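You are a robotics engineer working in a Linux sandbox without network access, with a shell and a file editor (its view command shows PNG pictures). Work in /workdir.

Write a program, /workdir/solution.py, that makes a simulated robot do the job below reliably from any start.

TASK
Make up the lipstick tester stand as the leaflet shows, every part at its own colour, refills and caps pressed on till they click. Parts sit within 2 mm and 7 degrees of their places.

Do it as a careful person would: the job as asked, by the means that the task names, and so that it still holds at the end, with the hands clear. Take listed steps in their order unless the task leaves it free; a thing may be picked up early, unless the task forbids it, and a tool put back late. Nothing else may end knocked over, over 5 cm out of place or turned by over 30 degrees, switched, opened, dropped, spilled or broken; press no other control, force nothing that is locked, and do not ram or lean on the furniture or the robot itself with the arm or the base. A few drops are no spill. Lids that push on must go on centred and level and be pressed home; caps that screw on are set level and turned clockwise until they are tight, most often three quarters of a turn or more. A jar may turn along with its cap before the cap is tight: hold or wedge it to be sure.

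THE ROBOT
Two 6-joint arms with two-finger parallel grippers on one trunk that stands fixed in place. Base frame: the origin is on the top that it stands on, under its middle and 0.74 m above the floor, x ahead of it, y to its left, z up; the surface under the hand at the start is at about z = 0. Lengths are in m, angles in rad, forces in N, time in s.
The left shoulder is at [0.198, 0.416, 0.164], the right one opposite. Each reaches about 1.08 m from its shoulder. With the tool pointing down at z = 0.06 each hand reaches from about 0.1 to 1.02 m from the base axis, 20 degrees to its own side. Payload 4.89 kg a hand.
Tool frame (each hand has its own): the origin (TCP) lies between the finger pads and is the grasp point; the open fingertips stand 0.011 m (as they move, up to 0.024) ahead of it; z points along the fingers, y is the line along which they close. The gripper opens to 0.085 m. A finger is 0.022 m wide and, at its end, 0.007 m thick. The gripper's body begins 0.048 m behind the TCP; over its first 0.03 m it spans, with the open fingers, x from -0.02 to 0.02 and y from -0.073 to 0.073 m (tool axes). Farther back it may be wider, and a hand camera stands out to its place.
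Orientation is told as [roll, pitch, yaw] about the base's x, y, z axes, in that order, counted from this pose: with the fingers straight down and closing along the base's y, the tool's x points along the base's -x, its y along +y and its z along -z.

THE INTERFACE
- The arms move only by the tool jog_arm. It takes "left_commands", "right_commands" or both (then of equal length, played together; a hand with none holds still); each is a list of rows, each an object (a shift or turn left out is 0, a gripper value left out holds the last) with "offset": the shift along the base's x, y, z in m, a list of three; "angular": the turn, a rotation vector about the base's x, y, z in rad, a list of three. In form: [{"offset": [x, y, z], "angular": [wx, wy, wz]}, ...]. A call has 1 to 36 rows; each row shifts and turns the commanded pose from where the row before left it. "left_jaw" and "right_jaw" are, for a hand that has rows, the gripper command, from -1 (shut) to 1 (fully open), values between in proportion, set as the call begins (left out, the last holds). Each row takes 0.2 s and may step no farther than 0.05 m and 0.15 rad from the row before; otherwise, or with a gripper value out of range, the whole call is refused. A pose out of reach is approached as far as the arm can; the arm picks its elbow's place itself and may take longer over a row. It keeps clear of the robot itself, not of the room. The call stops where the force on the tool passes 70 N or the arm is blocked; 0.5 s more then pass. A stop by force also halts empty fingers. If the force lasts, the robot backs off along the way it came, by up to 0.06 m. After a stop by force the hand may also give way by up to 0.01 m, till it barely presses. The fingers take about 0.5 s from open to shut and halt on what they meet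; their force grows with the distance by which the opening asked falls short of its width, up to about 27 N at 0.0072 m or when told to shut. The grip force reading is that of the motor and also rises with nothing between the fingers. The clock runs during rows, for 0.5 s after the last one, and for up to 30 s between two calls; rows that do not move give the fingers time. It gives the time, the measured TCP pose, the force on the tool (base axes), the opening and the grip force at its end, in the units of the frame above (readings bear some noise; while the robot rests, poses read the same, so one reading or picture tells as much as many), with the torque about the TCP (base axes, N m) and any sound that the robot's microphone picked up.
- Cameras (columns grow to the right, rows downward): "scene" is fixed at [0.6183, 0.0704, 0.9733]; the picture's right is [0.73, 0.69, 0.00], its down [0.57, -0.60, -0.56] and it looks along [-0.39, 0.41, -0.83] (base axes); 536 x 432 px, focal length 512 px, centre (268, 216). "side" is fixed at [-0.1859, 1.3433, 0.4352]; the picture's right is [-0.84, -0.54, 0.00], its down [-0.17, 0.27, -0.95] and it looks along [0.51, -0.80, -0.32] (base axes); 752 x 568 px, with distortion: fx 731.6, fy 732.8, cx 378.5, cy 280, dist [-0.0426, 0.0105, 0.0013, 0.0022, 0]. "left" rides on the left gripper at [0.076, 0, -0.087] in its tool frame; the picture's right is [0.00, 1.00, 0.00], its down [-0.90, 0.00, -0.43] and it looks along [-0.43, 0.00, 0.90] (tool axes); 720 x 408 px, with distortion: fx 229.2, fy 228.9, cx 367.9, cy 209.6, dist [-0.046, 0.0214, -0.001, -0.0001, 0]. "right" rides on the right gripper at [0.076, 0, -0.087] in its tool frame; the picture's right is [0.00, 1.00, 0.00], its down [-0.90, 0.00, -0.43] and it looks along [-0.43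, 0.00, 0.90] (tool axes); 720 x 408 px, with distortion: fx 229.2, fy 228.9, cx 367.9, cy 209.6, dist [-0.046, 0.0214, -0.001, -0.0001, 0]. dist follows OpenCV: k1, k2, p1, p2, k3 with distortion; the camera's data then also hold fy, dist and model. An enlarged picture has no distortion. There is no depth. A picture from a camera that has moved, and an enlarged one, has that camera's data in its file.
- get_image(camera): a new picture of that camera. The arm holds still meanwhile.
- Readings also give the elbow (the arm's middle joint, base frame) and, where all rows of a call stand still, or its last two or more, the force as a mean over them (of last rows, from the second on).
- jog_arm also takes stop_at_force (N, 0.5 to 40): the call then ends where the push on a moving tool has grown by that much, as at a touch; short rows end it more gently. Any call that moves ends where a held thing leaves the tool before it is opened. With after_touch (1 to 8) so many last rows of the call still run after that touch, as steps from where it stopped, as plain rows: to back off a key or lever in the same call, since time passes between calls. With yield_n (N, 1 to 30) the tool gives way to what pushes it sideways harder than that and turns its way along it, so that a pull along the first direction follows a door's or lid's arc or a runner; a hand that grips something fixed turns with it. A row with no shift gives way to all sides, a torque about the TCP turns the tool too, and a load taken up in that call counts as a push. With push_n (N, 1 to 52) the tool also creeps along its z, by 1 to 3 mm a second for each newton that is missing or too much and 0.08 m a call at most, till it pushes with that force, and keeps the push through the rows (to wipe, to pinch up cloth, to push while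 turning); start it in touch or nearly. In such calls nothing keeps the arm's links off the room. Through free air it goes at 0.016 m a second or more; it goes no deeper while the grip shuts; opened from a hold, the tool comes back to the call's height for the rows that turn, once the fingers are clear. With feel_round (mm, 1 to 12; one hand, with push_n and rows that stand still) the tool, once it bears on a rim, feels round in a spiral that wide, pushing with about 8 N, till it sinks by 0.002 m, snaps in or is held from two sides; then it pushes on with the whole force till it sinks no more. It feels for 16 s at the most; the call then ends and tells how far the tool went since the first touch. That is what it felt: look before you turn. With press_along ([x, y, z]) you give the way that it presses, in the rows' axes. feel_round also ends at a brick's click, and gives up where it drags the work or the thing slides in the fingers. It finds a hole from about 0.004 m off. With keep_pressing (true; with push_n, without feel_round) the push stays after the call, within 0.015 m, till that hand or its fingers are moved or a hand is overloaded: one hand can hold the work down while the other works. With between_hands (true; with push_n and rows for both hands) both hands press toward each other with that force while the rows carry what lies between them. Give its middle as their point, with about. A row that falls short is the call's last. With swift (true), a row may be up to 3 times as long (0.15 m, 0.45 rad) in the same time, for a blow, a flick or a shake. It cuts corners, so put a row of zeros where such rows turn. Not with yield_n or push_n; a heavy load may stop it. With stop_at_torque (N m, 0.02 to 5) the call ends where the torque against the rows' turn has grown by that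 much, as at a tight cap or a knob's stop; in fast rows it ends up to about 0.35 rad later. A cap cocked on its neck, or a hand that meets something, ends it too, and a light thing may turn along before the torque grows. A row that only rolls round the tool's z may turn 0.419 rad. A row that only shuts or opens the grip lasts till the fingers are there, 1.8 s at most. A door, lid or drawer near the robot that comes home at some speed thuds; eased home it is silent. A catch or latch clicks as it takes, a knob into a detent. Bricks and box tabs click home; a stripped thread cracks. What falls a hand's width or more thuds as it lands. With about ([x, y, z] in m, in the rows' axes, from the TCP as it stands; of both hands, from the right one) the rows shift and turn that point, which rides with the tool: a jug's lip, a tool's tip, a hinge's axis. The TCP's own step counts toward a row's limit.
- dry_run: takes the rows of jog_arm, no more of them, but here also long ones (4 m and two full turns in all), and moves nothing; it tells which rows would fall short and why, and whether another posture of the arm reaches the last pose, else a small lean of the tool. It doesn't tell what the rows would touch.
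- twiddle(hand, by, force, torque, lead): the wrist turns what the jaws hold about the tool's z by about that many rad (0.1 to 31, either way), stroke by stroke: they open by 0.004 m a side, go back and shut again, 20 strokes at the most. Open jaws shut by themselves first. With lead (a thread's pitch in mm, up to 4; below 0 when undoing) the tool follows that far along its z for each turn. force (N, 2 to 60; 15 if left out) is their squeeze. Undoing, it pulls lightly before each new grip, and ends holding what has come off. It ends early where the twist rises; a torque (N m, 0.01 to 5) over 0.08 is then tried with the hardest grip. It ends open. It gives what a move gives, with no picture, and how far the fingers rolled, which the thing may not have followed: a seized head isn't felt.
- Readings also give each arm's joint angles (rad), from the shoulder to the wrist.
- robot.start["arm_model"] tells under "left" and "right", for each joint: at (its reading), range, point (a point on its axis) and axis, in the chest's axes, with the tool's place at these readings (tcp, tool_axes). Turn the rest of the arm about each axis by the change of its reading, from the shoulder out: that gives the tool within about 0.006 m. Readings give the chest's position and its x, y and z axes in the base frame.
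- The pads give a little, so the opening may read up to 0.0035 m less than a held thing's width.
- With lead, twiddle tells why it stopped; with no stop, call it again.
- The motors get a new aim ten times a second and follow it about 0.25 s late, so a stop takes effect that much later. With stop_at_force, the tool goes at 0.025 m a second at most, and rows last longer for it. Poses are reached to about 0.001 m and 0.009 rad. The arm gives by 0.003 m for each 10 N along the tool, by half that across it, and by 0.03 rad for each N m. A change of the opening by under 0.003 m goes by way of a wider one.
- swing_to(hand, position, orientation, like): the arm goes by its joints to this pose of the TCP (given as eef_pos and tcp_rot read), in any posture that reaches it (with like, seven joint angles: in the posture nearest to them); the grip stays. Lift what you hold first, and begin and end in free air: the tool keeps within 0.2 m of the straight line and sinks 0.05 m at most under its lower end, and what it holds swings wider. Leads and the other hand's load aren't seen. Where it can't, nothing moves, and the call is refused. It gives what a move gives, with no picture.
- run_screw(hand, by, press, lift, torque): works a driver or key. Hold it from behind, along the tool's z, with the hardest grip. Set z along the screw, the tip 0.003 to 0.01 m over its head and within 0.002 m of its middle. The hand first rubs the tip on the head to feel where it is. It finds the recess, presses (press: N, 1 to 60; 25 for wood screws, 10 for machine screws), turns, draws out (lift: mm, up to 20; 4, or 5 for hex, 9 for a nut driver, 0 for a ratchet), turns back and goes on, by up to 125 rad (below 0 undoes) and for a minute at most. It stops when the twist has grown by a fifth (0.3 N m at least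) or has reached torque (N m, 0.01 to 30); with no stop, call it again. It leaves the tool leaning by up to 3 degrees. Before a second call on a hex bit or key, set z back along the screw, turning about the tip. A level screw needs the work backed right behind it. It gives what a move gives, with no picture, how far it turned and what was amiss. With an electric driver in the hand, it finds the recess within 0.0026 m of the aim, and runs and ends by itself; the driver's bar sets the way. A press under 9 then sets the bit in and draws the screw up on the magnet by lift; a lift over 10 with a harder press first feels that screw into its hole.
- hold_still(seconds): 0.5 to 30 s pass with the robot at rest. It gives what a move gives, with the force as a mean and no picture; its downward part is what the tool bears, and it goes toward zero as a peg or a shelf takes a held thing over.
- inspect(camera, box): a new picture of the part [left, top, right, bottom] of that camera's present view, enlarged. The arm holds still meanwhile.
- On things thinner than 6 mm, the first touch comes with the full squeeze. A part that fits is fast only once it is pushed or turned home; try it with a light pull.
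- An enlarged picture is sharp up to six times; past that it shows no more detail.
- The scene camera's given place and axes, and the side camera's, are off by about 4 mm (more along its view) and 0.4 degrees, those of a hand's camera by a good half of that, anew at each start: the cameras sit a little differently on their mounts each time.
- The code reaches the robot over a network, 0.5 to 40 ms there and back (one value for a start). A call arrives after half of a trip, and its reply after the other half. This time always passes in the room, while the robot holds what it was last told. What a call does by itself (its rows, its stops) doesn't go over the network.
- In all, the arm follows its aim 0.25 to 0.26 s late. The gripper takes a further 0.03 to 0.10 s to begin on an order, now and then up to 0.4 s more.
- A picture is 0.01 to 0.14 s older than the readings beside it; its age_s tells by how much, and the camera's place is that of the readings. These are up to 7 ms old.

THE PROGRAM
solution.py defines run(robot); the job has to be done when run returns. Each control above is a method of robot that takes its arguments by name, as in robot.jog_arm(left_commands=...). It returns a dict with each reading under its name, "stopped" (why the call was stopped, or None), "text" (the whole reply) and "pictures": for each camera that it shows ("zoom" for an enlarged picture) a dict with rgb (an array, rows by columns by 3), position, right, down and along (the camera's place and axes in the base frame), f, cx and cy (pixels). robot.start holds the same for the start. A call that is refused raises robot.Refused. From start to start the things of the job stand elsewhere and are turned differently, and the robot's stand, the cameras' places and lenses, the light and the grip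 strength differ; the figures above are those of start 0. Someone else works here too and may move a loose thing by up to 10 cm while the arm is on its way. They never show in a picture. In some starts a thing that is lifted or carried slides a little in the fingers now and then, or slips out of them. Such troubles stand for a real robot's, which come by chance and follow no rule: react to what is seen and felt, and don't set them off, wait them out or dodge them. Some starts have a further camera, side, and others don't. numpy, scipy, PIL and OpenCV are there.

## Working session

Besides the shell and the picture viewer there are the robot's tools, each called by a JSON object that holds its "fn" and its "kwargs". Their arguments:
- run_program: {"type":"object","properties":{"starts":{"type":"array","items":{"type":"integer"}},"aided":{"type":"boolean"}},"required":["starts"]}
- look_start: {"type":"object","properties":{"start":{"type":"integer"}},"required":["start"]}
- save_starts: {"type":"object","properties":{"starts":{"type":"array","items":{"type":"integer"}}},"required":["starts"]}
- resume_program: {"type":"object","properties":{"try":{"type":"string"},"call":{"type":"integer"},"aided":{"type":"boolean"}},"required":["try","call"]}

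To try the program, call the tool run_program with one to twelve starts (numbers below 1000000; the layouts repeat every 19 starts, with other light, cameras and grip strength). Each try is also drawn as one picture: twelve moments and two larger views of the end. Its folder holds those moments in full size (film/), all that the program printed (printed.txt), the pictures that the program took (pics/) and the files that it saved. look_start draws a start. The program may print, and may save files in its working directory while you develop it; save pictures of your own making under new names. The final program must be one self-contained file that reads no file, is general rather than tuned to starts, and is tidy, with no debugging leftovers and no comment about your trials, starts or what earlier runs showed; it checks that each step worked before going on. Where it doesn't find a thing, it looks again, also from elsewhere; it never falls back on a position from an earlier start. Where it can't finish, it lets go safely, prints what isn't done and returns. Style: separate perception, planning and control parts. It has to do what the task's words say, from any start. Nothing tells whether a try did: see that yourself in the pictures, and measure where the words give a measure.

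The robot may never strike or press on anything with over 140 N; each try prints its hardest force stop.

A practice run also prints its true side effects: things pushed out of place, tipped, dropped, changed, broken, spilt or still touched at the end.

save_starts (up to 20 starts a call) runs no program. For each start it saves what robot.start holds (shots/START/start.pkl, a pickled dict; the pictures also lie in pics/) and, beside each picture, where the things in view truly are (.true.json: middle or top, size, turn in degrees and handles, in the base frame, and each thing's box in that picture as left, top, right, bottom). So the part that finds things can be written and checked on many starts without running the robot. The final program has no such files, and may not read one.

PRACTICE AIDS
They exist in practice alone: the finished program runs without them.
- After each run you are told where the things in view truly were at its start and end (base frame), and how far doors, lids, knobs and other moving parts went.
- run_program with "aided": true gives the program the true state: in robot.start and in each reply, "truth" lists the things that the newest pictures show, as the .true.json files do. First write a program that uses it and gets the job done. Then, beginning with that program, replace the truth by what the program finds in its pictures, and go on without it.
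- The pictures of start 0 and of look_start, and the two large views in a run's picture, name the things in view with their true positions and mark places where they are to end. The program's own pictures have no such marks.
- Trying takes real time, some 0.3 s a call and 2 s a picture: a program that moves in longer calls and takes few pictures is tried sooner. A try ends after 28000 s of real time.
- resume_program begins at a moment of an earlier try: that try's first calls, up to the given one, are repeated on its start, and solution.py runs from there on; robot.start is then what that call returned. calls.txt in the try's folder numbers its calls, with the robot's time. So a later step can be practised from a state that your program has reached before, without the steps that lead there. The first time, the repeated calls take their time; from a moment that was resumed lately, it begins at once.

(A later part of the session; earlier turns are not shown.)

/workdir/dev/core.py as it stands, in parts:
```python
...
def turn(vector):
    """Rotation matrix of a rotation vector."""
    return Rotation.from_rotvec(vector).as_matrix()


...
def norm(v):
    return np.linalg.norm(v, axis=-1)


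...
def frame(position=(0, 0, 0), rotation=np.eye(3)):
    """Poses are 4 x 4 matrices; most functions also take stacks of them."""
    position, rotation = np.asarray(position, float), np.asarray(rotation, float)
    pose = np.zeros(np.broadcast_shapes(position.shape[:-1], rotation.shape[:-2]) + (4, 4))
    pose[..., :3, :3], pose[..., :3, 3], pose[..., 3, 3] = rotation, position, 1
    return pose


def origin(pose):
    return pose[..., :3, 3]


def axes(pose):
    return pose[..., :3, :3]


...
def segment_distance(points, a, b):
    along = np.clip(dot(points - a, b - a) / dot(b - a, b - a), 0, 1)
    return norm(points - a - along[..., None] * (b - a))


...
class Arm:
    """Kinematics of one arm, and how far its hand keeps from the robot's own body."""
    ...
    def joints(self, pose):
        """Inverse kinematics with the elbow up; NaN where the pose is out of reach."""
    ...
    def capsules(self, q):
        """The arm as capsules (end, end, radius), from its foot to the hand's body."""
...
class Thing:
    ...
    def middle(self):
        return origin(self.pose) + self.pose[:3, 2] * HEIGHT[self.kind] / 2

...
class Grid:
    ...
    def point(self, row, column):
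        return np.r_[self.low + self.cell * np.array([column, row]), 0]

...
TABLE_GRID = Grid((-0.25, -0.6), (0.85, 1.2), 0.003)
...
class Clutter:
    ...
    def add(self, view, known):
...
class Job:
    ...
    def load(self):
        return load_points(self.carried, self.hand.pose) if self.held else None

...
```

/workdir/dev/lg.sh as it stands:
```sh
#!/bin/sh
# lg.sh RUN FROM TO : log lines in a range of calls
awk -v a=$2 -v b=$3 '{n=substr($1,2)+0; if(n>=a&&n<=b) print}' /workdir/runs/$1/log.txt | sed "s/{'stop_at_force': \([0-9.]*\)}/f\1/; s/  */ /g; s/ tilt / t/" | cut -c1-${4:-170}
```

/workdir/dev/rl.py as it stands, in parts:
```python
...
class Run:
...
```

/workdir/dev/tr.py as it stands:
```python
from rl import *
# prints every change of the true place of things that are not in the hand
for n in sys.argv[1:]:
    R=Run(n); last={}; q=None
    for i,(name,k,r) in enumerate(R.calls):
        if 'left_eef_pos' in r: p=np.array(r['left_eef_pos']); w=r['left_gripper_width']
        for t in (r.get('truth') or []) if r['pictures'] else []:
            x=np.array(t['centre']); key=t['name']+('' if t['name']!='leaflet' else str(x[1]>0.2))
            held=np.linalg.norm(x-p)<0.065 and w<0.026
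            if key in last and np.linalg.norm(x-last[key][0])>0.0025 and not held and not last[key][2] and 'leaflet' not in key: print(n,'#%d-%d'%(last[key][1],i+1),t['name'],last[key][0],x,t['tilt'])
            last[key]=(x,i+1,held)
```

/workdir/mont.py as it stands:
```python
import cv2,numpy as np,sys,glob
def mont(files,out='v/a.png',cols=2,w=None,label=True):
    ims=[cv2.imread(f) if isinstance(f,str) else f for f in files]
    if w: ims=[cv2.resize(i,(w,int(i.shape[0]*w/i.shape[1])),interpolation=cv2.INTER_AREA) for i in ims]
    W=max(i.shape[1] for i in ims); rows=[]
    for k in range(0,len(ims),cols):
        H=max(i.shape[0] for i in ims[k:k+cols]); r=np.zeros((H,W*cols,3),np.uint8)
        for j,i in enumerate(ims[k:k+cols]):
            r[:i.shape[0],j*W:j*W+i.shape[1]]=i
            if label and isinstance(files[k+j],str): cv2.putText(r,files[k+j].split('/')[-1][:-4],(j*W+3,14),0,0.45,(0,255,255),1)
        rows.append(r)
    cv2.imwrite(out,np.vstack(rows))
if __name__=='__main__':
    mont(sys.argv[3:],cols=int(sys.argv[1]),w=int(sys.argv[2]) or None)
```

```bash
cd /workdir && ls runs/013_start1 && cat runs/013_start1/printed.txt | head -30 && cd dev && OMP_NUM_THREADS=1 python3 tr.py 013_start1; sh lg.sh 013_start1 262 330; cat lib.py ed.py
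```

```text
calls.txt
film
film.png
log.txt
maps.pkl
pics
printed.txt
rec.pkl
solution.py
#51 85s feel_round 
#97 158s feel_round 
#279 465s TROUBLE the part is not in the fingers
The tester stand is made up.
#432 771s end cpu 46 rss 225
#262 433s press_home 
#263 441s jog f5 (237.1 188.2 102.7) F (-0.1 -1.3 0.3) w20.8 
#264 444s jog f5 (236.6 187.8 95.0) F (0.2 0.2 1.8) w20.8 STOP 11 touch 
#265 446s jog f12 (237.4 186.8 93.5) F (0.2 0.4 1.6) w20.8 snap STOP 7 touch 
#265 446s release 
#269 450s see_stand stand s0.98 d(0.1 -0.1 0.0) a(0.0 0.0 -0.0) err (0.1 0.5 0.0) t0/0
#269 450s see_seated 1 red cap s0.69 d(0.5 0.0 0.2) a(0.0 0.0 0.0) err (0.1 -0.0 0.2) t0/0
#269 450s bring_home [('cap', 'purple')]
#269 450s transfer c2.0 lean -20 doubt 0.0 direct True
#272 455s see_loose purple cap s0.82 d(0.7 0.9 0.0) a(0.0 0.0 0.0) err (-0.2 0.1 0.0) t0/0
#274 459s jog f4 (360.6 184.9 50.4) F (0.5 0.3 -0.9) w38.8 
#275 460s jog f4 (364.0 185.6 44.3) F (0.5 0.1 1.0) w38.8 
#277 461s see_gripped purple cap s0.90 d(0.4 0.7 0.1) a(0.0 0.0 0.0) err (0.7 0.8 -0.9) t0/0
#278 463s line_up 
#279 465s jog {} (364.8 186.5 174.9) F (0.2 0.9 1.0) w0.3 STOP 9 the held thing left the tool 
#279 465s TROUBLE the part is not in the fingers
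#279 465s bring_home [('cap', 'purple')]
#279 465s search [('cap', 'purple')]
#287 484s locate_stand stand s0.85 d(-0.2 -0.2 0.0) a(0.0 0.0 0.1) err (-0.1 0.3 0.0) t0/0
#287 484s find_parts purple cap 0.39 err (1.6 -0.2 -0.5) t90/90
#287 484s transfer c4.1 lean 50 doubt 0.4 direct True
#290 490s see_loose purple cap s0.81 d(-2.1 -0.5 0.0) a(-0.0 -0.0 2.4) err (-0.5 -0.7 -0.5) t90/90
#292 494s jog f4 (379.6 138.7 35.3) F (-0.2 0.2 -0.4) w38.9 
#293 495s jog f4 (377.3 143.8 27.3) F (0.6 -0.2 -0.9) w38.9 
#295 496s see_gripped purple cap s0.68 d(-0.7 1.7 0.3) a(0.0 0.0 0.0) err (-0.8 0.9 -0.2) t90/90
#296 498s line_up 
#299 507s see_held purple cap s0.75 d(0.0 0.0 0.1) a(0.0 -0.0 -0.0) err (0.2 0.2 -1.5) t0/0
#299 507s see_stand same
#299 507s find_stand_again 
#301 511s locate_stand stand s0.83 d(-0.2 0.5 -0.0) a(0.0 0.0 -0.1) err (-0.3 0.8 0.0) t0/0
#302 511s see_stand stand s0.86 d(0.1 -0.4 0.0) a(0.0 0.0 0.0) err (-0.2 0.4 0.0) t0/0
#304 514s see_held purple cap s0.75 d(0.0 -0.0 0.0) a(-0.0 0.1 0.0) err (0.2 -0.3 -1.4) t0/0
#304 514s see_stand same
#306 516s jog f4 (92.8 242.2 143.4) F (-0.3 -0.8 -0.3) w20.5 
#307 516s see_held purple cap s0.73 d(0.0 -0.0 0.0) a(-0.0 0.0 -0.0) err (0.4 0.3 -1.3) t0/0
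#307 516s see_stand same
#308 518s press_home 
#309 526s jog f5 (94.4 240.7 101.2) F (-0.3 -0.1 -0.3) w20.5 
#310 528s jog f5 (94.0 240.7 92.7) F (0.8 -0.4 2.5) w20.5 STOP 11 touch 
#311 530s jog f12 (94.0 240.8 91.8) F (-0.3 1.1 1.9) w20.5 snap STOP 6 touch 
#311 530s release 
#315 534s see_stand stand s0.94 d(0.5 -0.0 0.0) a(0.0 0.0 -0.1) err (0.3 0.4 0.0) t0/0
#315 534s see_seated 1 purple cap s0.59 d(0.1 -0.4 -1.6) a(0.0 0.0 0.0) err (0.1 0.2 -1.6) t0/0
#315 534s bring_home [('sign', '')]
#315 534s transfer c1.0 lean -10 doubt 0.0 direct True
#318 541s see_loose sign s0.73 d(0.3 -1.3 0.0) a(0.0 0.0 -0.8) err (0.1 3.6 -0.0) t0/0
#320 544s jog f4 (445.2 -228.2 112.8) F (0.3 -1.1 0.1) w21.6 
#321 546s jog f4 (445.1 -231.5 103.7) F (-0.2 0.4 -0.5) w21.6 
#323 547s see_gripped sign s0.93 d(-0.6 -2.9 0.5) a(0.0 0.0 0.0) err (0.5 0.7 0.5) t0/0
#324 549s line_up 
#326 554s see_held sign s0.94 d(0.5 0.0 -0.2) a(-0.0 -0.1 0.0) err (0.3 0.4 -0.5) t0/0
#326 554s see_stand stand s0.89 d(-0.8 -0.2 0.0) a(0.0 0.0 0.1) err (-0.5 0.2 0.0) t0/0
#328 559s jog f4 (146.8 175.7 131.1) F (0.7 0.8 -0.5) w4.1 ['the left forearm leant on something, up to 9 N']
#329 559s see_held sign s0.96 d(0.1 -0.0 0.1) a(-0.0 -0.0 0.0) err (0.4 0.5 0.7) t0/0
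#329 559s see_stand same
#330 560s press_home 
import sys,pickle,cv2,glob,numpy as np
sys.path.insert(0,'/workdir')
from mont import mont
np.set_printoptions(precision=4,suppress=True,linewidth=170)
def load(f):
    D=pickle.load(open(f,'rb'))
    for p in D['pics']: p['rgb']=cv2.imdecode(p.pop('png'),1)
    return D
def survey(s): return load(sorted(glob.glob(f'/workdir/runs/*_start{s}/survey.pkl'))[-1])
def bgr(p,g=1.): return (255*(p['rgb'][...,::-1]/255.)**g).astype('u1')
def views_of(D,pics=None):
    from core import Camera,View,Arm
    arm=Arm('left',D['start'])
    P=pics or [p for p in D['pics'][4:] if p['cam']=='left']
    cam=Camera(P[0],P[0]['tool']); V=[View(p,p['tool'],p['w'],cam,arm.capsules(arm.joints(p['tool']))[:5]) for p in P]; cam.balance(V); return cam,V
def tname(t): return {'case':'%s lipstick case','cap':'%s-topped cap','refill':'%s lipstick refill','sign':'%scream header sign','stand':'%sblack tester stand'}[t.kind]%t.colour
def overlay(view,things,others=(),reach=0.001,k=1,crop=None,g=0.7):
    from core import Edges,carry
    im=cv2.resize((255*(view.rgb[...,::-1]/255.)**g).astype('u1'),None,fx=k,fy=k,interpolation=cv2.INTER_CUBIC); allp=[]
    for t in things:
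        e=Edges(t,view,reach,[o for o in others if o is not t]); P=view.project(carry(t.pose,e.points)); er=e.errors(t.pose); allp.append(view.project(t.corners))
        for p,w,r in zip(P,e.weights/e.trust,er):
            cv2.circle(im,tuple(np.int32(((p+.5)*k-.5)*16)),16,(0,255,0) if w>.4 and abs(r)<2 else (0,0,255),-1,cv2.LINE_AA,4)
    if crop:
        c=(np.concatenate(allp).min(0)+np.concatenate(allp).max(0))/2*k; x,y=np.clip(c-np.array(crop)/2,0,np.maximum(0,np.array(im.shape[1::-1])-crop)).astype(int); im=im[y:y+crop[1],x:x+crop[0]]
    return im
def perceive(s):
    import core as c
    D=survey(s); cam,V=views_of(D); stand,cols=c.find_stand(V)
    stand=c.calibrate(cam,stand,c.best_views(V,stand.middle,6))
    rack=c.find_rack(V); return D,cam,V,stand,cols,c.find_parts(V,c.Scene(stand,cols,None,None,rack)),c.find_sign(V)
def draw_map(H,table,truth=None,things=()):
    import core as c
    im=cv2.applyColorMap(np.uint8(np.clip(H/0.13,0,1)*255),cv2.COLORMAP_JET); im[H==0]=(0,0,0); im[(H==0)&table]=(70,70,70)
    for n,t in (truth or {}).items():
        P=c.carry(c.standing(t['centre'],np.radians(t['yaw'])),c.square(t['size'][0]/2,t['size'][1]/2)); cv2.polylines(im,[np.int32(c.TABLE_GRID.cells(P))],True,(255,255,255),1)
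    return cv2.rotate(im,cv2.ROTATE_90_COUNTERCLOCKWISE)[:,::-1]
import re
def sub(f,a,b):
    f='/workdir/src/'+f; s=open(f).read(); assert s.count(a)==1,(f,s.count(a),a); open(f,'w').write(s.replace(a,b))
def block(f,start,end,new):
    """Replaces from the text `start` up to (not including) the text `end` (None: end of file)."""
    f='/workdir/src/'+f; s=open(f).read(); assert s.count(start)==1,(f,s.count(start),start); i=s.index(start); j=len(s) if end is None else s.index(end,i+1)
    open(f,'w').write(s[:i]+new+s[j:])
```

```bash
cd /workdir/dev && sh lg.sh 013_start1 330 440 200; grep -c leant ../runs/*/log.txt | grep -v ':0'
```

```text
#330 560s press_home 
#331 565s jog f5 (146.4 175.9 110.4) F (-0.1 -0.1 -0.5) w4.1 STOP 20 touch 
#331 565s release 
#335 568s see_stand same
#335 568s see_seated 1 sign s0.84 d(-0.2 0.6 0.9) a(0.0 0.0 0.0) err (-1.0 0.2 0.9) t0/0
#335 568s review 
#335 568s stand_views 
#341 582s see_stand stand s0.78 d(0.2 0.2 0.0) a(0.0 0.0 0.0) err (-0.3 0.4 0.0) t0/0
#341 582s see_stand same
#341 582s see_stand stand s0.87 d(0.2 0.4 0.0) a(0.0 0.0 -0.1) err (-0.3 0.7 0.0) t0/0
#341 582s see_seated 3 orange cap s0.52 d(0.3 -0.8 0.4) a(0.0 0.0 0.0) err (0.0 -0.2 0.4) t0/0
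#341 582s see_seated 3 None
#341 582s see_seated 3 purple cap s0.67 d(-0.1 -0.6 0.1) a(0.0 0.0 0.0) err (-0.7 0.2 0.1) t0/0
#341 582s see_seated 3 red cap s0.57 d(0.6 0.1 -0.5) a(0.0 0.0 0.0) err (-0.0 0.1 -0.5) t0/0
#341 582s see_seated 3 sign s0.80 d(-0.0 0.1 -0.7) a(0.0 0.0 0.0) err (-0.6 0.1 -0.7) t0/0
#341 582s bring_home [('cap', 'pink')]
#341 582s search [('cap', 'pink')]
#349 603s locate_stand stand s0.77 d(0.0 -0.1 0.0) a(0.0 0.0 0.1) err (-0.2 0.5 0.0) t0/0
#349 603s find_parts pink cap 0.28 err (90.0 -15.3 -24.0) t180/0
#349 603s stand_views 
#355 616s see_stand stand s0.87 d(0.2 0.2 0.0) a(0.0 0.0 -0.1) err (-0.0 0.7 0.0) t0/0
#355 616s see_stand stand s0.70 d(0.3 0.1 0.0) a(0.0 0.0 -0.2) err (0.1 0.7 0.0) t0/0
#355 616s see_stand stand s0.64 d(0.1 -0.0 0.0) a(0.0 0.0 -0.1) err (-0.1 0.5 0.0) t0/0
#355 616s see_seated 3 None
#371 646s locate_stand stand s0.88 d(-0.1 0.1 0.0) a(0.0 0.0 0.1) err (-0.1 0.8 0.0) t0/0
#371 646s find_parts 
#371 646s stand_views 
#377 662s see_stand stand s0.74 d(-0.1 -0.2 0.0) a(0.0 0.0 0.1) err (-0.2 0.6 0.0) t0/0
#377 662s see_stand stand s0.85 d(0.1 -0.2 0.0) a(0.0 0.0 -0.1) err (-0.0 0.6 0.0) t0/0
#377 662s see_stand same
#377 662s see_seated 3 pink cap s0.56 d(0.6 0.0 0.5) a(0.0 0.0 0.0) err (-0.1 0.2 0.5) t0/0
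#381 671s jog f4 (151.8 226.7 102.2) F (0.2 0.5 -0.1) w30.1 
#382 672s jog f4 (151.3 225.7 92.5) F (-0.1 -0.5 0.0) w30.1 
#384 674s see_gripped pink cap s0.94 d(-0.3 0.1 -0.3) a(0.0 0.0 0.0) err (-0.1 0.2 0.2) t0/0
#384 674s press_home 
#385 675s jog f5 (151.8 225.6 92.5) F (0.0 -0.2 0.7) w21.1 STOP 2 touch 
#386 677s jog f12 (153.0 226.5 92.7) F (-2.2 -1.0 1.0) w21.1 STOP 7 touch 
#387 679s jog f17 (152.3 225.7 92.4) F (0.5 0.0 2.7) w21.1 STOP 9 touch 
#388 681s jog f24 (152.1 226.3 92.3) F (-1.7 -3.9 21.6) w21.1 
#388 681s release 
#392 686s see_stand same
#392 686s see_seated 1 pink cap s0.85 d(0.7 0.4 -0.2) a(0.0 0.0 0.0) err (-0.0 0.5 -0.2) t0/0
#392 686s review 
#392 686s stand_views 
#398 698s see_stand stand s0.78 d(0.3 0.2 0.0) a(0.0 0.0 -0.0) err (0.3 0.7 0.0) t0/0
#398 698s see_stand stand s0.72 d(-0.1 0.1 0.0) a(0.0 0.0 0.0) err (-0.1 0.5 0.0) t0/0
#398 698s see_stand same
#398 698s see_seated 3 orange cap s0.55 d(0.2 -0.6 0.1) a(0.0 0.0 0.0) err (0.2 0.0 0.1) t0/0
#398 698s see_seated 3 None
#398 698s see_seated 3 purple cap s0.72 d(-0.1 -0.3 0.4) a(0.0 0.0 0.0) err (-0.4 0.4 0.4) t0/0
#398 698s see_seated 3 red cap s0.66 d(0.4 0.1 -0.1) a(0.0 0.0 0.0) err (-0.0 0.1 -0.1) t0/0
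#398 698s see_seated 3 sign s0.77 d(-0.1 0.2 -0.5) a(0.0 0.0 0.0) err (-0.3 0.2 -0.5) t0/0
#398 698s bring_home [('cap', 'pink')]
#398 698s search [('cap', 'pink')]
#406 723s locate_stand stand s0.76 d(-0.1 0.1 -0.0) a(0.0 0.0 0.0) err (-0.1 0.7 0.0) t0/0
#406 723s find_parts pink cap 0.34 err (86.8 -10.8 -50.0) t0/0
#406 723s stand_views 
#412 737s see_stand stand s0.74 d(0.0 -0.3 0.0) a(0.0 0.0 -0.1) err (-0.0 0.3 0.0) t0/0
#412 737s see_stand stand s0.80 d(0.1 0.1 0.0) a(0.0 0.0 -0.1) err (0.0 0.8 0.0) t0/0
#412 737s see_stand stand s0.73 d(-0.0 -0.2 0.0) a(0.0 0.0 -0.1) err (-0.1 0.5 0.0) t0/0
#412 737s see_seated 3 pink cap s0.51 d(1.0 0.1 1.7) a(0.0 0.0 0.0) err (0.2 0.2 1.7) t0/0
#415 745s jog f4 (150.5 226.6 100.9) F (0.3 -0.6 -0.5) w30.1 
#416 746s jog f4 (152.4 227.6 92.4) F (0.2 -0.5 -0.8) w30.1 
#418 747s see_gripped pink cap s0.84 d(-0.2 -0.8 -0.4) a(0.0 0.0 0.0) err (0.1 -0.6 1.3) t0/0
#418 747s press_home 
#419 749s jog f5 (152.3 227.7 92.5) F (-0.5 -0.6 1.1) w21.5 STOP 4 touch 
#420 751s jog f12 (152.3 227.6 92.5) F (-0.1 0.2 2.6) w21.5 STOP 5 touch 
#421 752s jog f17 (152.5 227.5 92.5) F (-1.5 0.4 1.8) w21.5 STOP 7 touch 
#422 755s jog f24 (152.8 227.0 92.6) F (-2.0 0.9 2.8) w21.5 STOP 9 touch 
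#422 755s release 
#426 758s see_stand same
#426 758s see_seated 1 pink cap s0.85 d(0.5 0.2 -0.4) a(0.0 0.0 0.0) err (-0.3 0.2 -0.4) t0/0
#426 758s review 
#426 758s stand_views 
#432 771s see_stand stand s0.78 d(0.2 0.1 0.0) a(0.0 0.0 -0.1) err (0.2 0.6 0.0) t0/0
#432 771s see_stand stand s0.72 d(0.0 -0.1 0.0) a(0.0 0.0 -0.0) err (0.0 0.4 0.0) t0/0
#432 771s see_stand same
#432 771s see_seated 3 orange cap s0.54 d(0.2 -0.6 0.1) a(0.0 0.0 0.0) err (0.2 -0.1 0.1) t0/0
#432 771s see_seated 3 pink cap s0.52 d(0.7 -0.4 0.6) a(0.0 0.0 0.0) err (0.0 -0.4 0.6) t0/0
#432 771s see_seated 3 purple cap s0.67 d(-0.1 -0.4 0.4) a(0.0 0.0 0.0) err (-0.4 0.2 0.4) t0/0
#432 771s see_seated 3 red cap s0.66 d(0.4 0.1 -0.2) a(0.0 0.0 0.0) err (-0.0 0.0 -0.2) t0/0
#432 771s see_seated 3 sign s0.78 d(-0.2 0.3 -0.6) a(0.0 0.0 0.0) err (-0.4 0.1 -0.6) t0/0
#432 771s end cpu 46 rss 225
../runs/013_start1/log.txt:1
```

View /workdir/runs/013_start1/film.png

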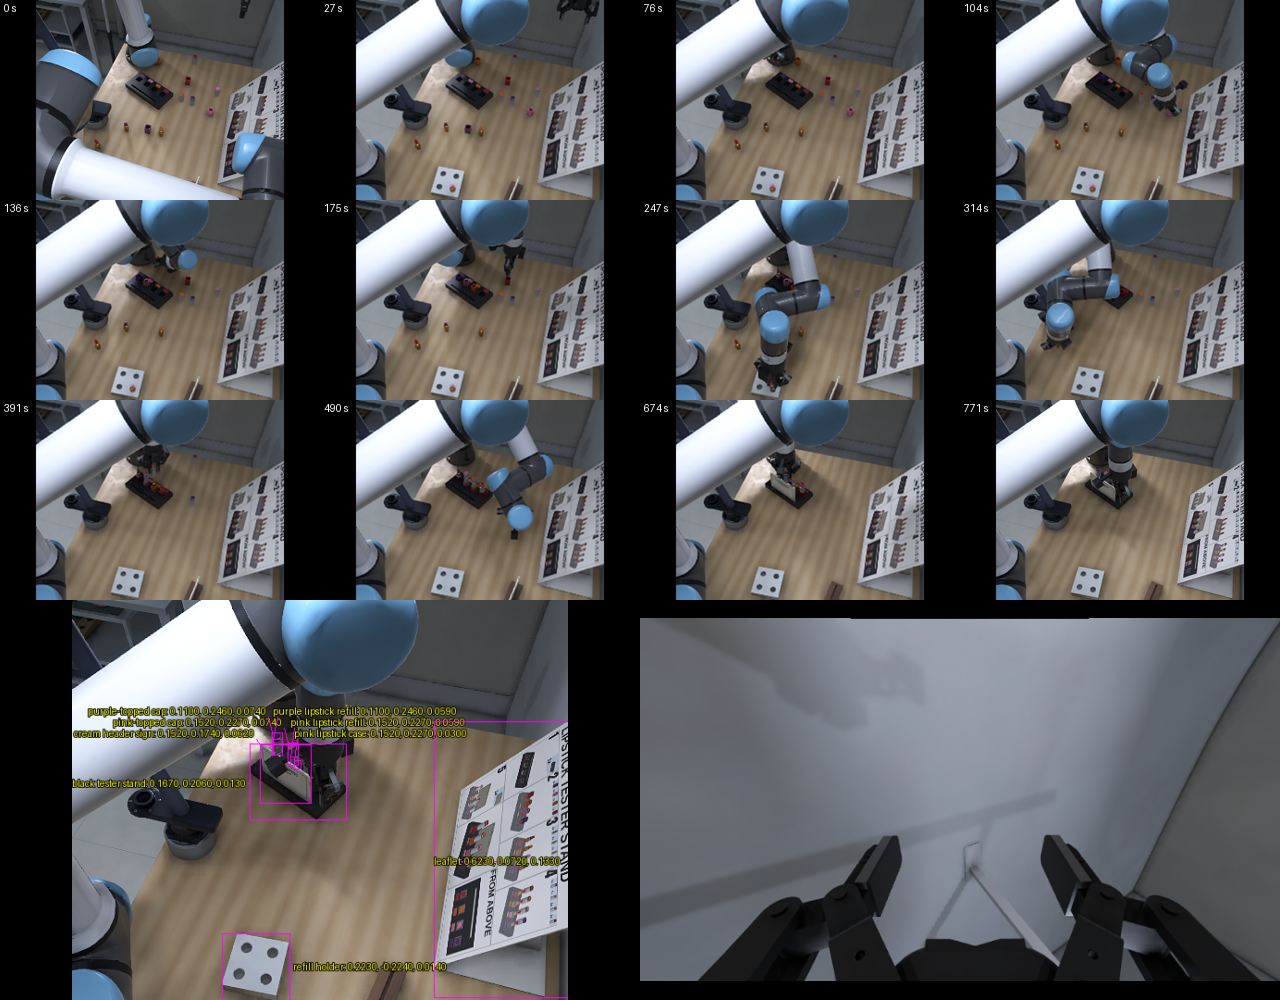

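```bash
cd /workdir && ls runs/013_start1/pics | head -8; ls runs/013_start1/film; ls shots/1 shots/1/pics; cat shots/1/pics/*side.true.json 2>/dev/null | head -c 1500; cd dev; cat > t1.py <<'E'
from rl import *
R=Run('013_start1')
names=set()
for i,(n,k,r) in enumerate(R.calls):
    for t in r.get('truth') or []: names.add(t['name'])
print(names)
print(R.calls[327][2]['text'][:1500])
E
python3 t1.py
```

```text
000_left.json
000_left.png
000_right.json
000_right.png
000_scene.json
000_scene.png
000_side.json
000_side.png
00_0s.png
01_27s.png
02_76s.png
03_104s.png
04_136s.png
05_175s.png
06_247s.png
07_314s.png
08_391s.png
09_490s.png
10_674s.png
11_771s.png
shots/1:
pics
start.pkl

shots/1/pics:
000_left.json
000_left.png
000_left.true.json
000_right.json
000_right.png
000_right.true.json
000_scene.json
000_scene.png
000_scene.true.json
000_side.json
000_side.png
000_side.true.json
{"time_s": 0.0, "things": [{"name": "black tester stand", "centre": [0.169, 0.206, 0.013], "size": [0.2, 0.1, 0.026], "yaw": 155.0, "tilt": 0, "foot_top_z": [0.0, 0.026], "box": [272, 304, 319, 386]}, {"name": "red lipstick case", "centre": [0.326, 0.302, 0.018], "size": [0.022, 0.022, 0.036], "yaw": 3.0, "tilt": 0, "foot_top_z": [0.0, 0.036], "box": [235, 293, 249, 305]}, {"name": "orange lipstick case", "centre": [0.158, 0.388, 0.018], "size": [0.022, 0.022, 0.036], "yaw": 45.0, "tilt": 0, "foot_top_z": [0.0, 0.036]}, {"name": "pink lipstick case", "centre": [0.454, 0.155, 0.018], "size": [0.022, 0.022, 0.036], "yaw": -40.0, "tilt": 0, "foot_top_z": [0.0, 0.036], "box": [275, 231, 287, 245]}, {"name": "purple lipstick case", "centre": [0.226, 0.005, 0.018], "size": [0.022, 0.022, 0.036], "yaw": 1.0, "tilt": 0, "foot_top_z": [0.0, 0.036], "box": [356, 291, 366, 305]}, {"name": "cream header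 sign", "centre": [0.445, -0.237, 0.055], "size": [0.14, 0.004, 0.1], "yaw": -100.0, "tilt": 0, "foot_top_z": [0.005, 0.105], "box": [393, 178, 447, 200]}, {"name": "red lipstick refill", "centre": [0.062, -0.119, 0.031], "size": [0.021, 0.021, 0.063], "yaw": 87.0, "tilt": 0, "foot_top_z": [0.0, 0.063], "box": [423, 337, 431, 345]}, {"name": "red-topped cap", "centre": [0.331, 0.441, 0.024], "size": [0.021, 0.021, 0.048], "yaw": 120.0, "tilt": 0, "foot_top_z": [0.0, 0.048], "box": [182, 309, 197, 320]}, {"name": "orange lipstick refill", "centre": [0.281, 0.002, 0.031], "size": [0.021, 0.0{'black tester stand', 'purple-topped cap', 'leaflet', 'spray pump', 'orange-topped cap', 'purple lipstick case', 'red-topped cap', 'orange lipstick refill', 'orange lipstick case', 'pink lipstick refill', 'red lipstick refill', 'pink lipstick case', 'red lipstick case', 'neroli flask', 'refill holder', 'purple lipstick refill', 'slotted sign holder', 'pink-topped cap', 'cream header sign'}
time: 559.0
left_eef_pos: [0.1468, 0.1757, 0.1311]
left_tcp_rot: [-0.003, -0.169, -0.44]
left_force: [0.7, 0.8, -0.5]
left_torque: [-0.01, 0.04, -0.01]
left_gripper_width: 0.0041
left_gripper_force: 36.5
left_joint angles: [0.737, -0.716, 0.0, 2.628, 2.075, 1.616, 0.291]
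left_elbow: [-0.1533, 0.6038, 0.4837]
right_eef_pos: [0.5078, -0.0242, 0.8812]
right_tcp_rot: [1.752, -1.562, -1.251]
right_force: [0.2, -0.5, -0.1]
right_torque: [-0.03, -0.04, 0.01]
right_gripper_width: 0.0851
right_gripper_force: 0.0
right_joint angles: [0.496, -0.003, 0.0, 1.063, 2.632, 1.567, 0.009]
right_elbow: [0.0519, -0.4161, 0.5912]
left joints allow a turn about the tool's z of: [3.316, -2.618]
the left forearm leant on something, up to 9 N
chest position: [0.0, 0.0001, 0.1642]
chest axes: [[1.0, 0.0, 0.0], [0.0, 1.0, 0.0], [0.0, 0.0, 1.0]]
```

```bash
cd /workdir && python3 - <<'E'
import cv2,numpy as np,json
from mont import mont
ims=[cv2.imread('runs/013_start1/pics/000_%s.png'%c) for c in ('side','left','scene','right')]
ims=[(255*(i/255.)**.7).astype('u1') for i in ims]
mont(ims,'v/a.png',2,w=640)
for c in ('side','left'): print(open('runs/013_start1/pics/000_%s.json'%c).read()[:400])
E
```

```text
{"position": [-0.0004, 0.0311, 1.1762], "right": [-0.3299, -0.944, 0.0], "down": [-0.9186, 0.3211, -0.2303], "along": [0.2174, -0.076, -0.9731], "f": 447.9, "cx": 378.5, "cy": 280.0, "fy": 448.6, "dist": [-0.0426, 0.0105, 0.0013, 0.0022, 0], "model": "radial", "age_s": 0.048}
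{"position": [0.4155, 0.4861, 0.3926], "right": [0.001, 1.0, 0.0004], "down": [0.9034, -0.0011, 0.4288], "along": [0.4288, -0.0, -0.9034], "f": 229.2, "cx": 367.9, "cy": 209.6, "fy": 228.9, "dist": [-0.046, 0.0214, -0.001, -0.0001, 0], "model": "radial", "age_s": 0.05}
```

View /workdir/v/a.png

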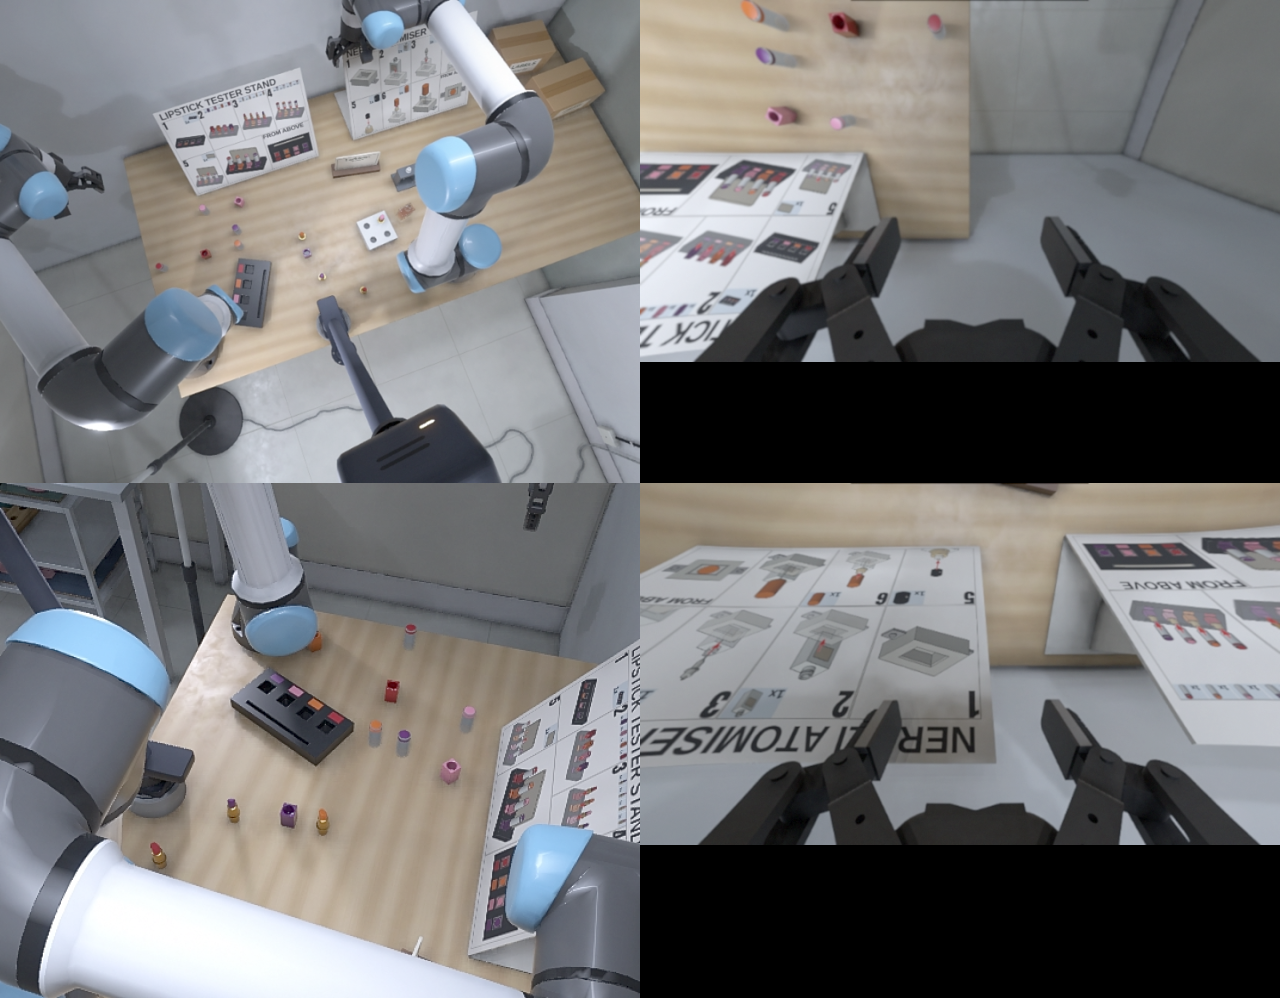

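{"fn": "save_starts", "kwargs": {"starts": [20,39,58,24,43,19,26]}}

```text
shots/20: start.pkl, pics/000_scene.true.json, pics/000_right.true.json, pics/000_left.true.json, pics/000_side.true.json
shots/39: start.pkl, pics/000_scene.true.json, pics/000_right.true.json, pics/000_left.true.json, pics/000_side.true.json
shots/58: start.pkl, pics/000_scene.true.json, pics/000_right.true.json, pics/000_left.true.json, pics/000_side.true.json
shots/24: start.pkl, pics/000_scene.true.json, pics/000_right.true.json, pics/000_left.true.json, pics/000_side.true.json
shots/43: start.pkl, pics/000_scene.true.json, pics/000_right.true.json, pics/000_left.true.json, pics/000_side.true.json
shots/19: start.pkl, pics/000_scene.true.json, pics/000_right.true.json, pics/000_left.true.json, pics/000_side.true.json
shots/26: start.pkl, pics/000_scene.true.json, pics/000_right.true.json, pics/000_left.true.json, pics/000_side.true.json
```

```bash
cd /workdir/dev && cat > t1.py <<'E'
from rl import *
import os
for n in sorted(os.listdir('/workdir/runs')):
    if not os.path.exists(f'/workdir/runs/{n}/rec.pkl') or n<'012': continue
    d=pickle.load(open(f'/workdir/runs/{n}/rec.pkl','rb'))
    E=np.array([r['left_elbow'] for _,_,r in d['calls'] if 'left_elbow' in r]); b=np.array([.06,.42,0])
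    r=np.linalg.norm((E-b)[:,:2],axis=1); back=E[:,0]<0.06
    print(n,'minx',E[E[:,0].argmin()],'maxy',E[E[:,1].argmax()],'farthest back',E[(r*back).argmax()],(r*back).max().round(3))
E
python3 t1.py
```

```text
012_start10 minx [-0.1677  0.4577  0.5207] maxy [-0.0614  0.6085  0.5261] farthest back [0.0136 0.1237 0.4645] 0.3
012_start11 minx [-0.1616  0.425   0.5253] maxy [-0.0618  0.6051  0.5264] farthest back [-0.0512  0.2099  0.5137] 0.238
012_start3 minx [-0.1639  0.4238  0.5253] maxy [-0.0613  0.607   0.5293] farthest back [0.0584 0.1443 0.487 ] 0.276
012_start4 minx [-0.1653  0.456   0.5223] maxy [-0.0603  0.6053  0.5257] farthest back [-0.0211  0.1382  0.476 ] 0.293
012_start6 minx [-0.1661  0.4231  0.5228] maxy [-0.0638  0.6074  0.5287] farthest back [0.0091 0.0965 0.4397] 0.327
012_start7 minx [-0.1618  0.4218  0.5275] maxy [-0.0632  0.6059  0.5277] farthest back [0.0234 0.1638 0.5023] 0.259
012_start8 minx [-0.1935  0.3843  0.5036] maxy [-0.0639  0.6046  0.5251] farthest back [0.0227 0.1224 0.46  ] 0.3
013_start0 minx [-0.1613  0.4239  0.5257] maxy [-0.0612  0.6042  0.5272] farthest back [-0.0816  0.1458  0.4588] 0.309
013_start1 minx [-0.2466  0.5308  0.4344] maxy [-0.0978  0.6315  0.4993] farthest back [-0.2466  0.5308  0.4344] 0.326
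013_start12 minx [-0.2286  0.325   0.4595] maxy [0.1438 0.6027 0.5398] farthest back [-0.0536  0.1247  0.4471] 0.316
013_start6 minx [-0.16    0.424   0.5297] maxy [-0.0603  0.6029  0.5292] farthest back [0.0463 0.0879 0.4316] 0.332
013_start7 minx [-0.2442  0.2386  0.3965] maxy [0.2336 0.6903 0.4456] farthest back [-0.2442  0.2386  0.3965] 0.354
```

```bash
cd /workdir && grep -l -i lamp shots/*/pics/*.true.json | head; python3 - <<'E'
import cv2,numpy as np,json,os
from mont import mont
ims=[]
for s in (1,20,39,58,5,24):
    f=f'shots/{s}/pics/000_side.png'
    if os.path.exists(f):
        im=(255*(cv2.imread(f)/255.)**.7).astype('u1'); cv2.putText(im,str(s),(5,30),0,1,(0,255,255),2); ims.append(im)
        print(s,json.load(open(f[:-4]+'.json'))['position'])
mont(ims,'v/a.png',3,w=430)
E
```

```text
1 [-0.0004, 0.0311, 1.1762]
20 [0.0611, 0.3856, 1.13]
39 [-0.0733, 0.0012, 1.1785]
58 [0.0417, 0.0371, 1.1954]
5 [0.1103, -0.1761, 1.0634]
24 [0.5448, 1.0482, 0.4105]
```

View /workdir/v/a.png

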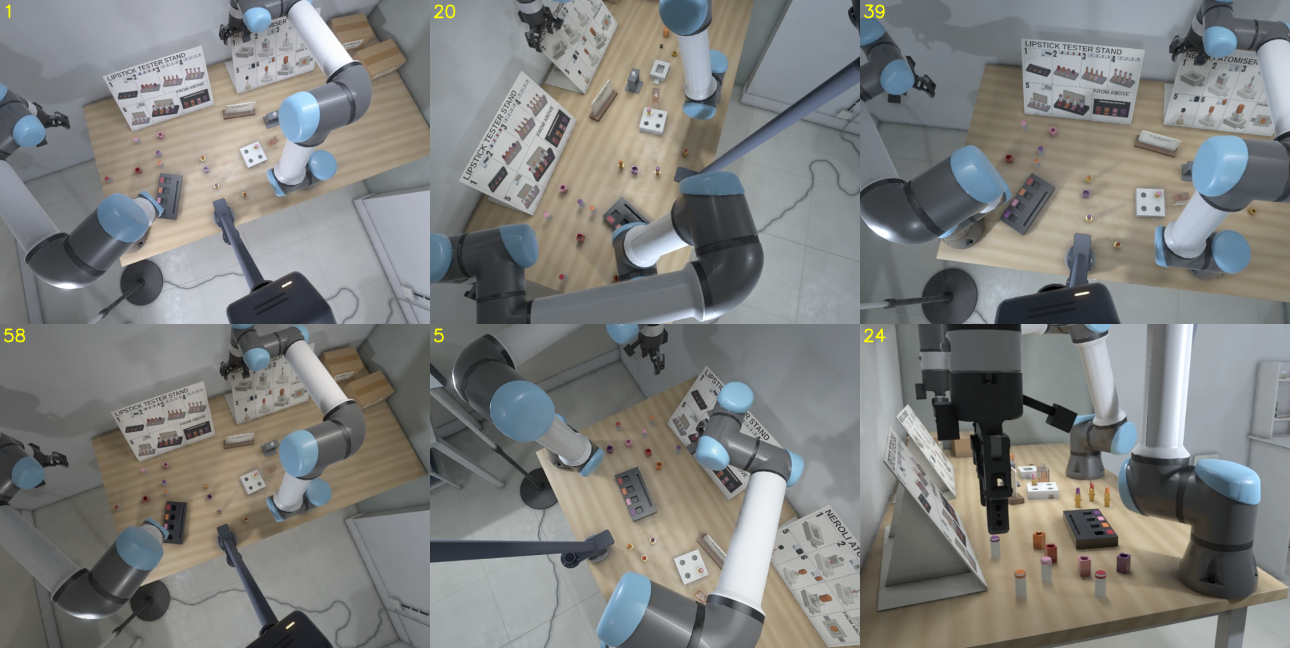

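```bash
cd /workdir/dev && cat mkscenes.py pl1.py; cat > t1.py <<'E'
from rl import *
import json
# pole from the base discs
for s,(u,v) in {1:(141,284),39:(950-860,296),58:(150,602-324),5:(540-430,487-324)}.items():
    J=json.load(open(f'/workdir/shots/{s}/pics/000_side.json')); k=752/430
    p=cv2.undistortPoints(np.array([[[u*k,v*k]]],float),np.array([[J['f'],0,J['cx']],[0,J['fy'],J['cy']],[0,0,1]]),np.array(J['dist'],float))[0,0]
    r=np.array(J['along'])+p[0]*np.array(J['right'])+p[1]*np.array(J['down']); e=np.array(J['position'])
    print(s,e+r*(-0.72-e[2])/r[2])
S=pickle.load(open('scenes.pkl','rb'))
print(type(S))
for s,x in (S.items() if isinstance(S,dict) else enumerate(S)):
    sc=[y for y in x if isinstance(y,c.Scene)][0] if isinstance(x,tuple) else x
    P=np.array([c.TABLE_GRID.point(*k) for k in np.argwhere(sc.table)[::5]]); print(s,np.percentile(P,0.1,0)[:2],np.percentile(P,99.9,0)[:2],sc.stand.middle[:2])
E
python3 t1.py
```

```text
from lib import *
from core import *
out={}
for s in range(19):
    D,cam,V,stand,cols,parts,sign=perceive(s); rack=find_rack(V); T=D['truth']
    C=Clutter([np.array([.06,.42,0]),np.array([.06,-.42,0])])
    for v in V: C.add(v,parts+[stand]+[rack]*bool(rack))
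    holder=Thing('holder','',shifted(sign.pose,-SIGN_FOOT*Z)); sc=Scene(stand,cols,*C.maps(holder),rack,holder)
    for p in parts+[sign]:
        t=T[tname(p)]
        if norm(p.middle-t['centre'])<0.008:
            if p.kind=='case': p.pose=standing(origin(p.pose),np.radians(t['yaw']))
            if p.kind=='refill' and not t['tilt']: p.pose=standing(p.middle-0.0315*Z)
            if p.tilt>1.: p.pose=shifted(p.pose,(t['centre'][2]-p.middle[2])*Z)
            sc.loose[p.key]=p
    print(s,len(sc.loose),rack and rack.middle.round(2),flush=True)
    out[s]=(sc,D['start'],D['pics'][8]['qr'])
pickle.dump(out,open('scenes.pkl','wb'))
from lib import *
from core import *
import time,resource
S=pickle.load(open('scenes.pkl','rb'))
for s in map(int,sys.argv[1:]):
    sc,start,_=S[s]; arm,rarm=Arm('left',start),Arm('right',start); others=TRUNK+rarm.capsules(np.array([0.5,0,1.05,2.62,np.pi/2,0.6]))
    cur=pointing_down(np.array([.36,.42,.24]),0.); t0=time.time(); o=[]; worst=0
    while (k:=next_part(sc,arm.base,Counter())):
          kind=k[0]
          for rep in range(4):
            p=sc.loose[k]; P=Planner(arm,others,sc,k); q=arm.joints(cur); t1=time.time(); c,b=P.transfer(p,q,8*rep); w=WIDTH[kind]; worst=max(worst,time.time()-t1)
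            if b is None: o.append(f'{p.name}:NONE r={norm((p.middle-arm.base)[:2]):.3f}'); break
            pose,H,direct=b; hold=H.pose; lean=H.lean
            r1=Planner(arm,others,sc).route(cur,backed(pose,HOVER),H.opening)
            load=load_points(p,pose)
            if direct: c2,g=P.fitting(p,hold,q); top=shifted(g@hold,(SAFE_HEIGHT-SEAT[kind])*Z)
            else: c2,g=P.setting_down(p,hold,q); top=shifted(g@hold,.04*Z)
            r2=P.route(shifted(pose,rise(p)*Z),top,w,load); cur=top
            if c>5 or r1 is None or r2 is None or rep or kind=='sign': o.append('%s c%.1f/%.1f l%.0f d%.1f%s%s%s'%(p.name,c,c2,lean,H.doubt,'' if direct else ' STAND' if g[2,2]>.5 else ' LAY',' R1' if r1 is None else '',' R2' if r2 is None else ''))
            if direct: break
            sc.loose[k]=replace(p,pose=g)
          sc.loose.pop(k); sc.seated.add(k)
    P=Planner(arm,others,sc); vs=P.viewpoints(sc.stand.middle+.04*Z,.03,arm.joints(cur),3,.19); ok=sum(P.route(cur,v,.03) is not None for v in vs)
    print(s,'%.0f/%.0fs'%(time.time()-t0,worst),'v%d'%ok,'; '.join(o),flush=True)
print(resource.getrusage(0).ru_maxrss//1024,'MB')
1 [-0.2327  0.6657 -0.72  ]
39 [-0.2127  0.6625 -0.72  ]
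58 [-0.2291  0.668  -0.72  ]
5 [-0.2417  0.6814 -0.72  ]
<class 'dict'>
0 [-0.043 -0.588] [0.701 0.93 ] [0.293  0.5798]
1 [-0.019 -0.6  ] [0.716 0.501] [0.1687 0.2057]
2 [-0.052 -0.567] [0.698 0.93 ] [0.2001 0.6594]
3 [-0.052  -0.5865] [0.713 0.975] [0.1974 0.6925]
4 [-0.037 -0.528] [0.704 0.975] [0.2651 0.584 ]
5 [-0.019 -0.6  ] [0.719 0.501] [0.2272 0.1162]
6 [-0.055 -0.528] [0.695 0.975] [0.2169 0.5941]
7 [-0.052 -0.588] [0.707 0.972] [0.2884 0.6296]
8 [-0.028 -0.567] [0.707 0.933] [0.2887 0.5678]
9 [-0.049 -0.528] [0.713 0.975] [0.2766 0.5214]
10 [-0.028  -0.5878] [0.701 0.975] [0.1828 0.6623]
11 [-0.052 -0.588] [0.7011 0.975 ] [0.2545 0.6632]
12 [-0.047 -0.531] [0.707 0.975] [0.2693 0.5455]
13 [-0.049  -0.5878] [0.704 0.975] [0.2418 0.6644]
14 [-0.049 -0.528] [0.701 0.975] [0.2911 0.6359]
15 [-0.0477 -0.525 ] [0.704 0.975] [0.1433 0.6906]
16 [-0.049 -0.528] [0.71  0.975] [0.3026 0.6497]
17 [-0.055 -0.588] [0.7039 0.93  ] [0.2494 0.615 ]
18 [-0.052 -0.528] [0.704 0.975] [0.2596 0.5834]
```

```bash
cd /workdir/dev && cat > t1.py <<'E'
from rl import *
R=Run('013_start1'); arm=c.Arm('left',R.start); a,b=np.array([-.225,.665,-.5]),np.array([-.225,.665,1.])
print(arm.shoulder_out,arm.elbow_out,arm.wrist_out,arm.upper,arm.fore)
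def gap(q):
    return [c.segment_distance(np.linspace(u,v,12),a,b).min()-r for u,v,r in arm.capsules(q)[4:7]]
pose=None;out=[]
for i,(n,k,r) in enumerate(R.calls):
    if 'left_eef_pos' not in r: continue
    end=c.frame(r['left_eef_pos'],c.Rotation.from_euler('xyz',r['left_tcp_rot']).as_matrix()@c.DOWN)
    if pose is not None and 'left_commands' in k:
        p=pose;G=[]
        for row in k['left_commands']:
            p=c.frame(c.origin(p)+row.get('offset',0),c.turn(np.array(row.get('angular',[0,0,0.])))@c.axes(p)); q=arm.joints(p)
            if np.isfinite(q).all():
                e=np.stack(arm.capsules(q)[5][:2]); G.append((min(gap(q)),*(np.maximum(-.019-e[:,0],0)+np.maximum(e[:,1]-.501,0))))
        if G and min(G)[0]<0.06: out.append('#%d %.3f L1 %.2f %.2f'%(i+1,*min(G)))
    pose=end
print('; '.join(out))
E
python3 t1.py
```

```text
0.1379615 0.006965919999999971 0.13400278 0.4250731414589574 0.39199235213469896
#45 0.026 L1 0.25 0.21; #47 0.033 L1 0.24 0.20; #48 0.033 L1 0.24 0.20; #56 0.041 L1 0.23 0.19; #58 0.041 L1 0.23 0.19; #59 0.032 L1 0.24 0.20; #88 0.054 L1 0.22 0.20; #91 0.052 L1 0.22 0.21; #133 0.038 L1 0.23 0.21; #135 0.042 L1 0.22 0.20; #136 0.045 L1 0.22 0.20; #142 0.055 L1 0.21 0.18; #144 0.054 L1 0.21 0.19; #145 0.046 L1 0.22 0.20; #279 0.058 L1 0.22 0.20; #300 0.035 L1 0.23 0.23; #303 0.033 L1 0.23 0.23; #325 0.004 L1 0.26 0.27; #327 0.006 L1 0.26 0.26; #328 0.006 L1 0.26 0.26; #330 0.028 L1 0.22 0.23; #331 0.032 L1 0.22 0.23; #332 0.040 L1 0.21 0.21; #333 0.030 L1 0.22 0.23; #334 0.014 L1 0.24 0.25; #336 0.021 L1 0.23 0.24; #338 0.058 L1 0.23 0.21; #340 0.029 L1 0.23 0.24; #342 0.012 L1 0.26 0.28; #344 0.014 L1 0.26 0.28; #346 0.048 L1 0.25 0.23; #348 0.048 L1 0.25 0.24; #350 0.031 L1 0.23 0.23; #352 0.031 L1 0.24 0.24; #354 0.058 L1 0.24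 0.22; #356 0.059 L1 0.25 0.23; #372 0.055 L1 0.22 0.20; #374 0.055 L1 0.22 0.20; #379 0.040 L1 0.27 0.27; #380 0.041 L1 0.27 0.27; #381 0.042 L1 0.27 0.26; #382 0.046 L1 0.26 0.25; #383 0.047 L1 0.25 0.24; #385 0.049 L1 0.25 0.24; #386 0.050 L1 0.25 0.24; #387 0.051 L1 0.25 0.24; #388 0.047 L1 0.25 0.24; #389 0.047 L1 0.26 0.25; #390 0.044 L1 0.26 0.26; #391 0.039 L1 0.27 0.27; #393 0.041 L1 0.27 0.27; #395 0.042 L1 0.25 0.24; #397 0.049 L1 0.22 0.21; #401 0.036 L1 0.24 0.23; #403 0.043 L1 0.22 0.21; #405 0.022 L1 0.25 0.26; #407 0.030 L1 0.24 0.24; #409 0.041 L1 0.22 0.22; #411 0.055 L1 0.23 0.21; #413 0.042 L1 0.27 0.27; #414 0.041 L1 0.27 0.27; #415 0.042 L1 0.27 0.26; #416 0.046 L1 0.26 0.25; #417 0.050 L1 0.26 0.25; #419 0.051 L1 0.26 0.24; #420 0.051 L1 0.26 0.24; #421 0.051 L1 0.26 0.24; #422 0.051 L1 0.26 0.24; #423 0.051 L1 0.26 0.24; #424 0.047 L1 0.26 0.25; #425 0.043 L1 0.27 0.27; #427 0.045 L1 0.27 0.27; #429 0.042 L1 0.24 0.24; #431 0.050 L1 0.22 0.21
```

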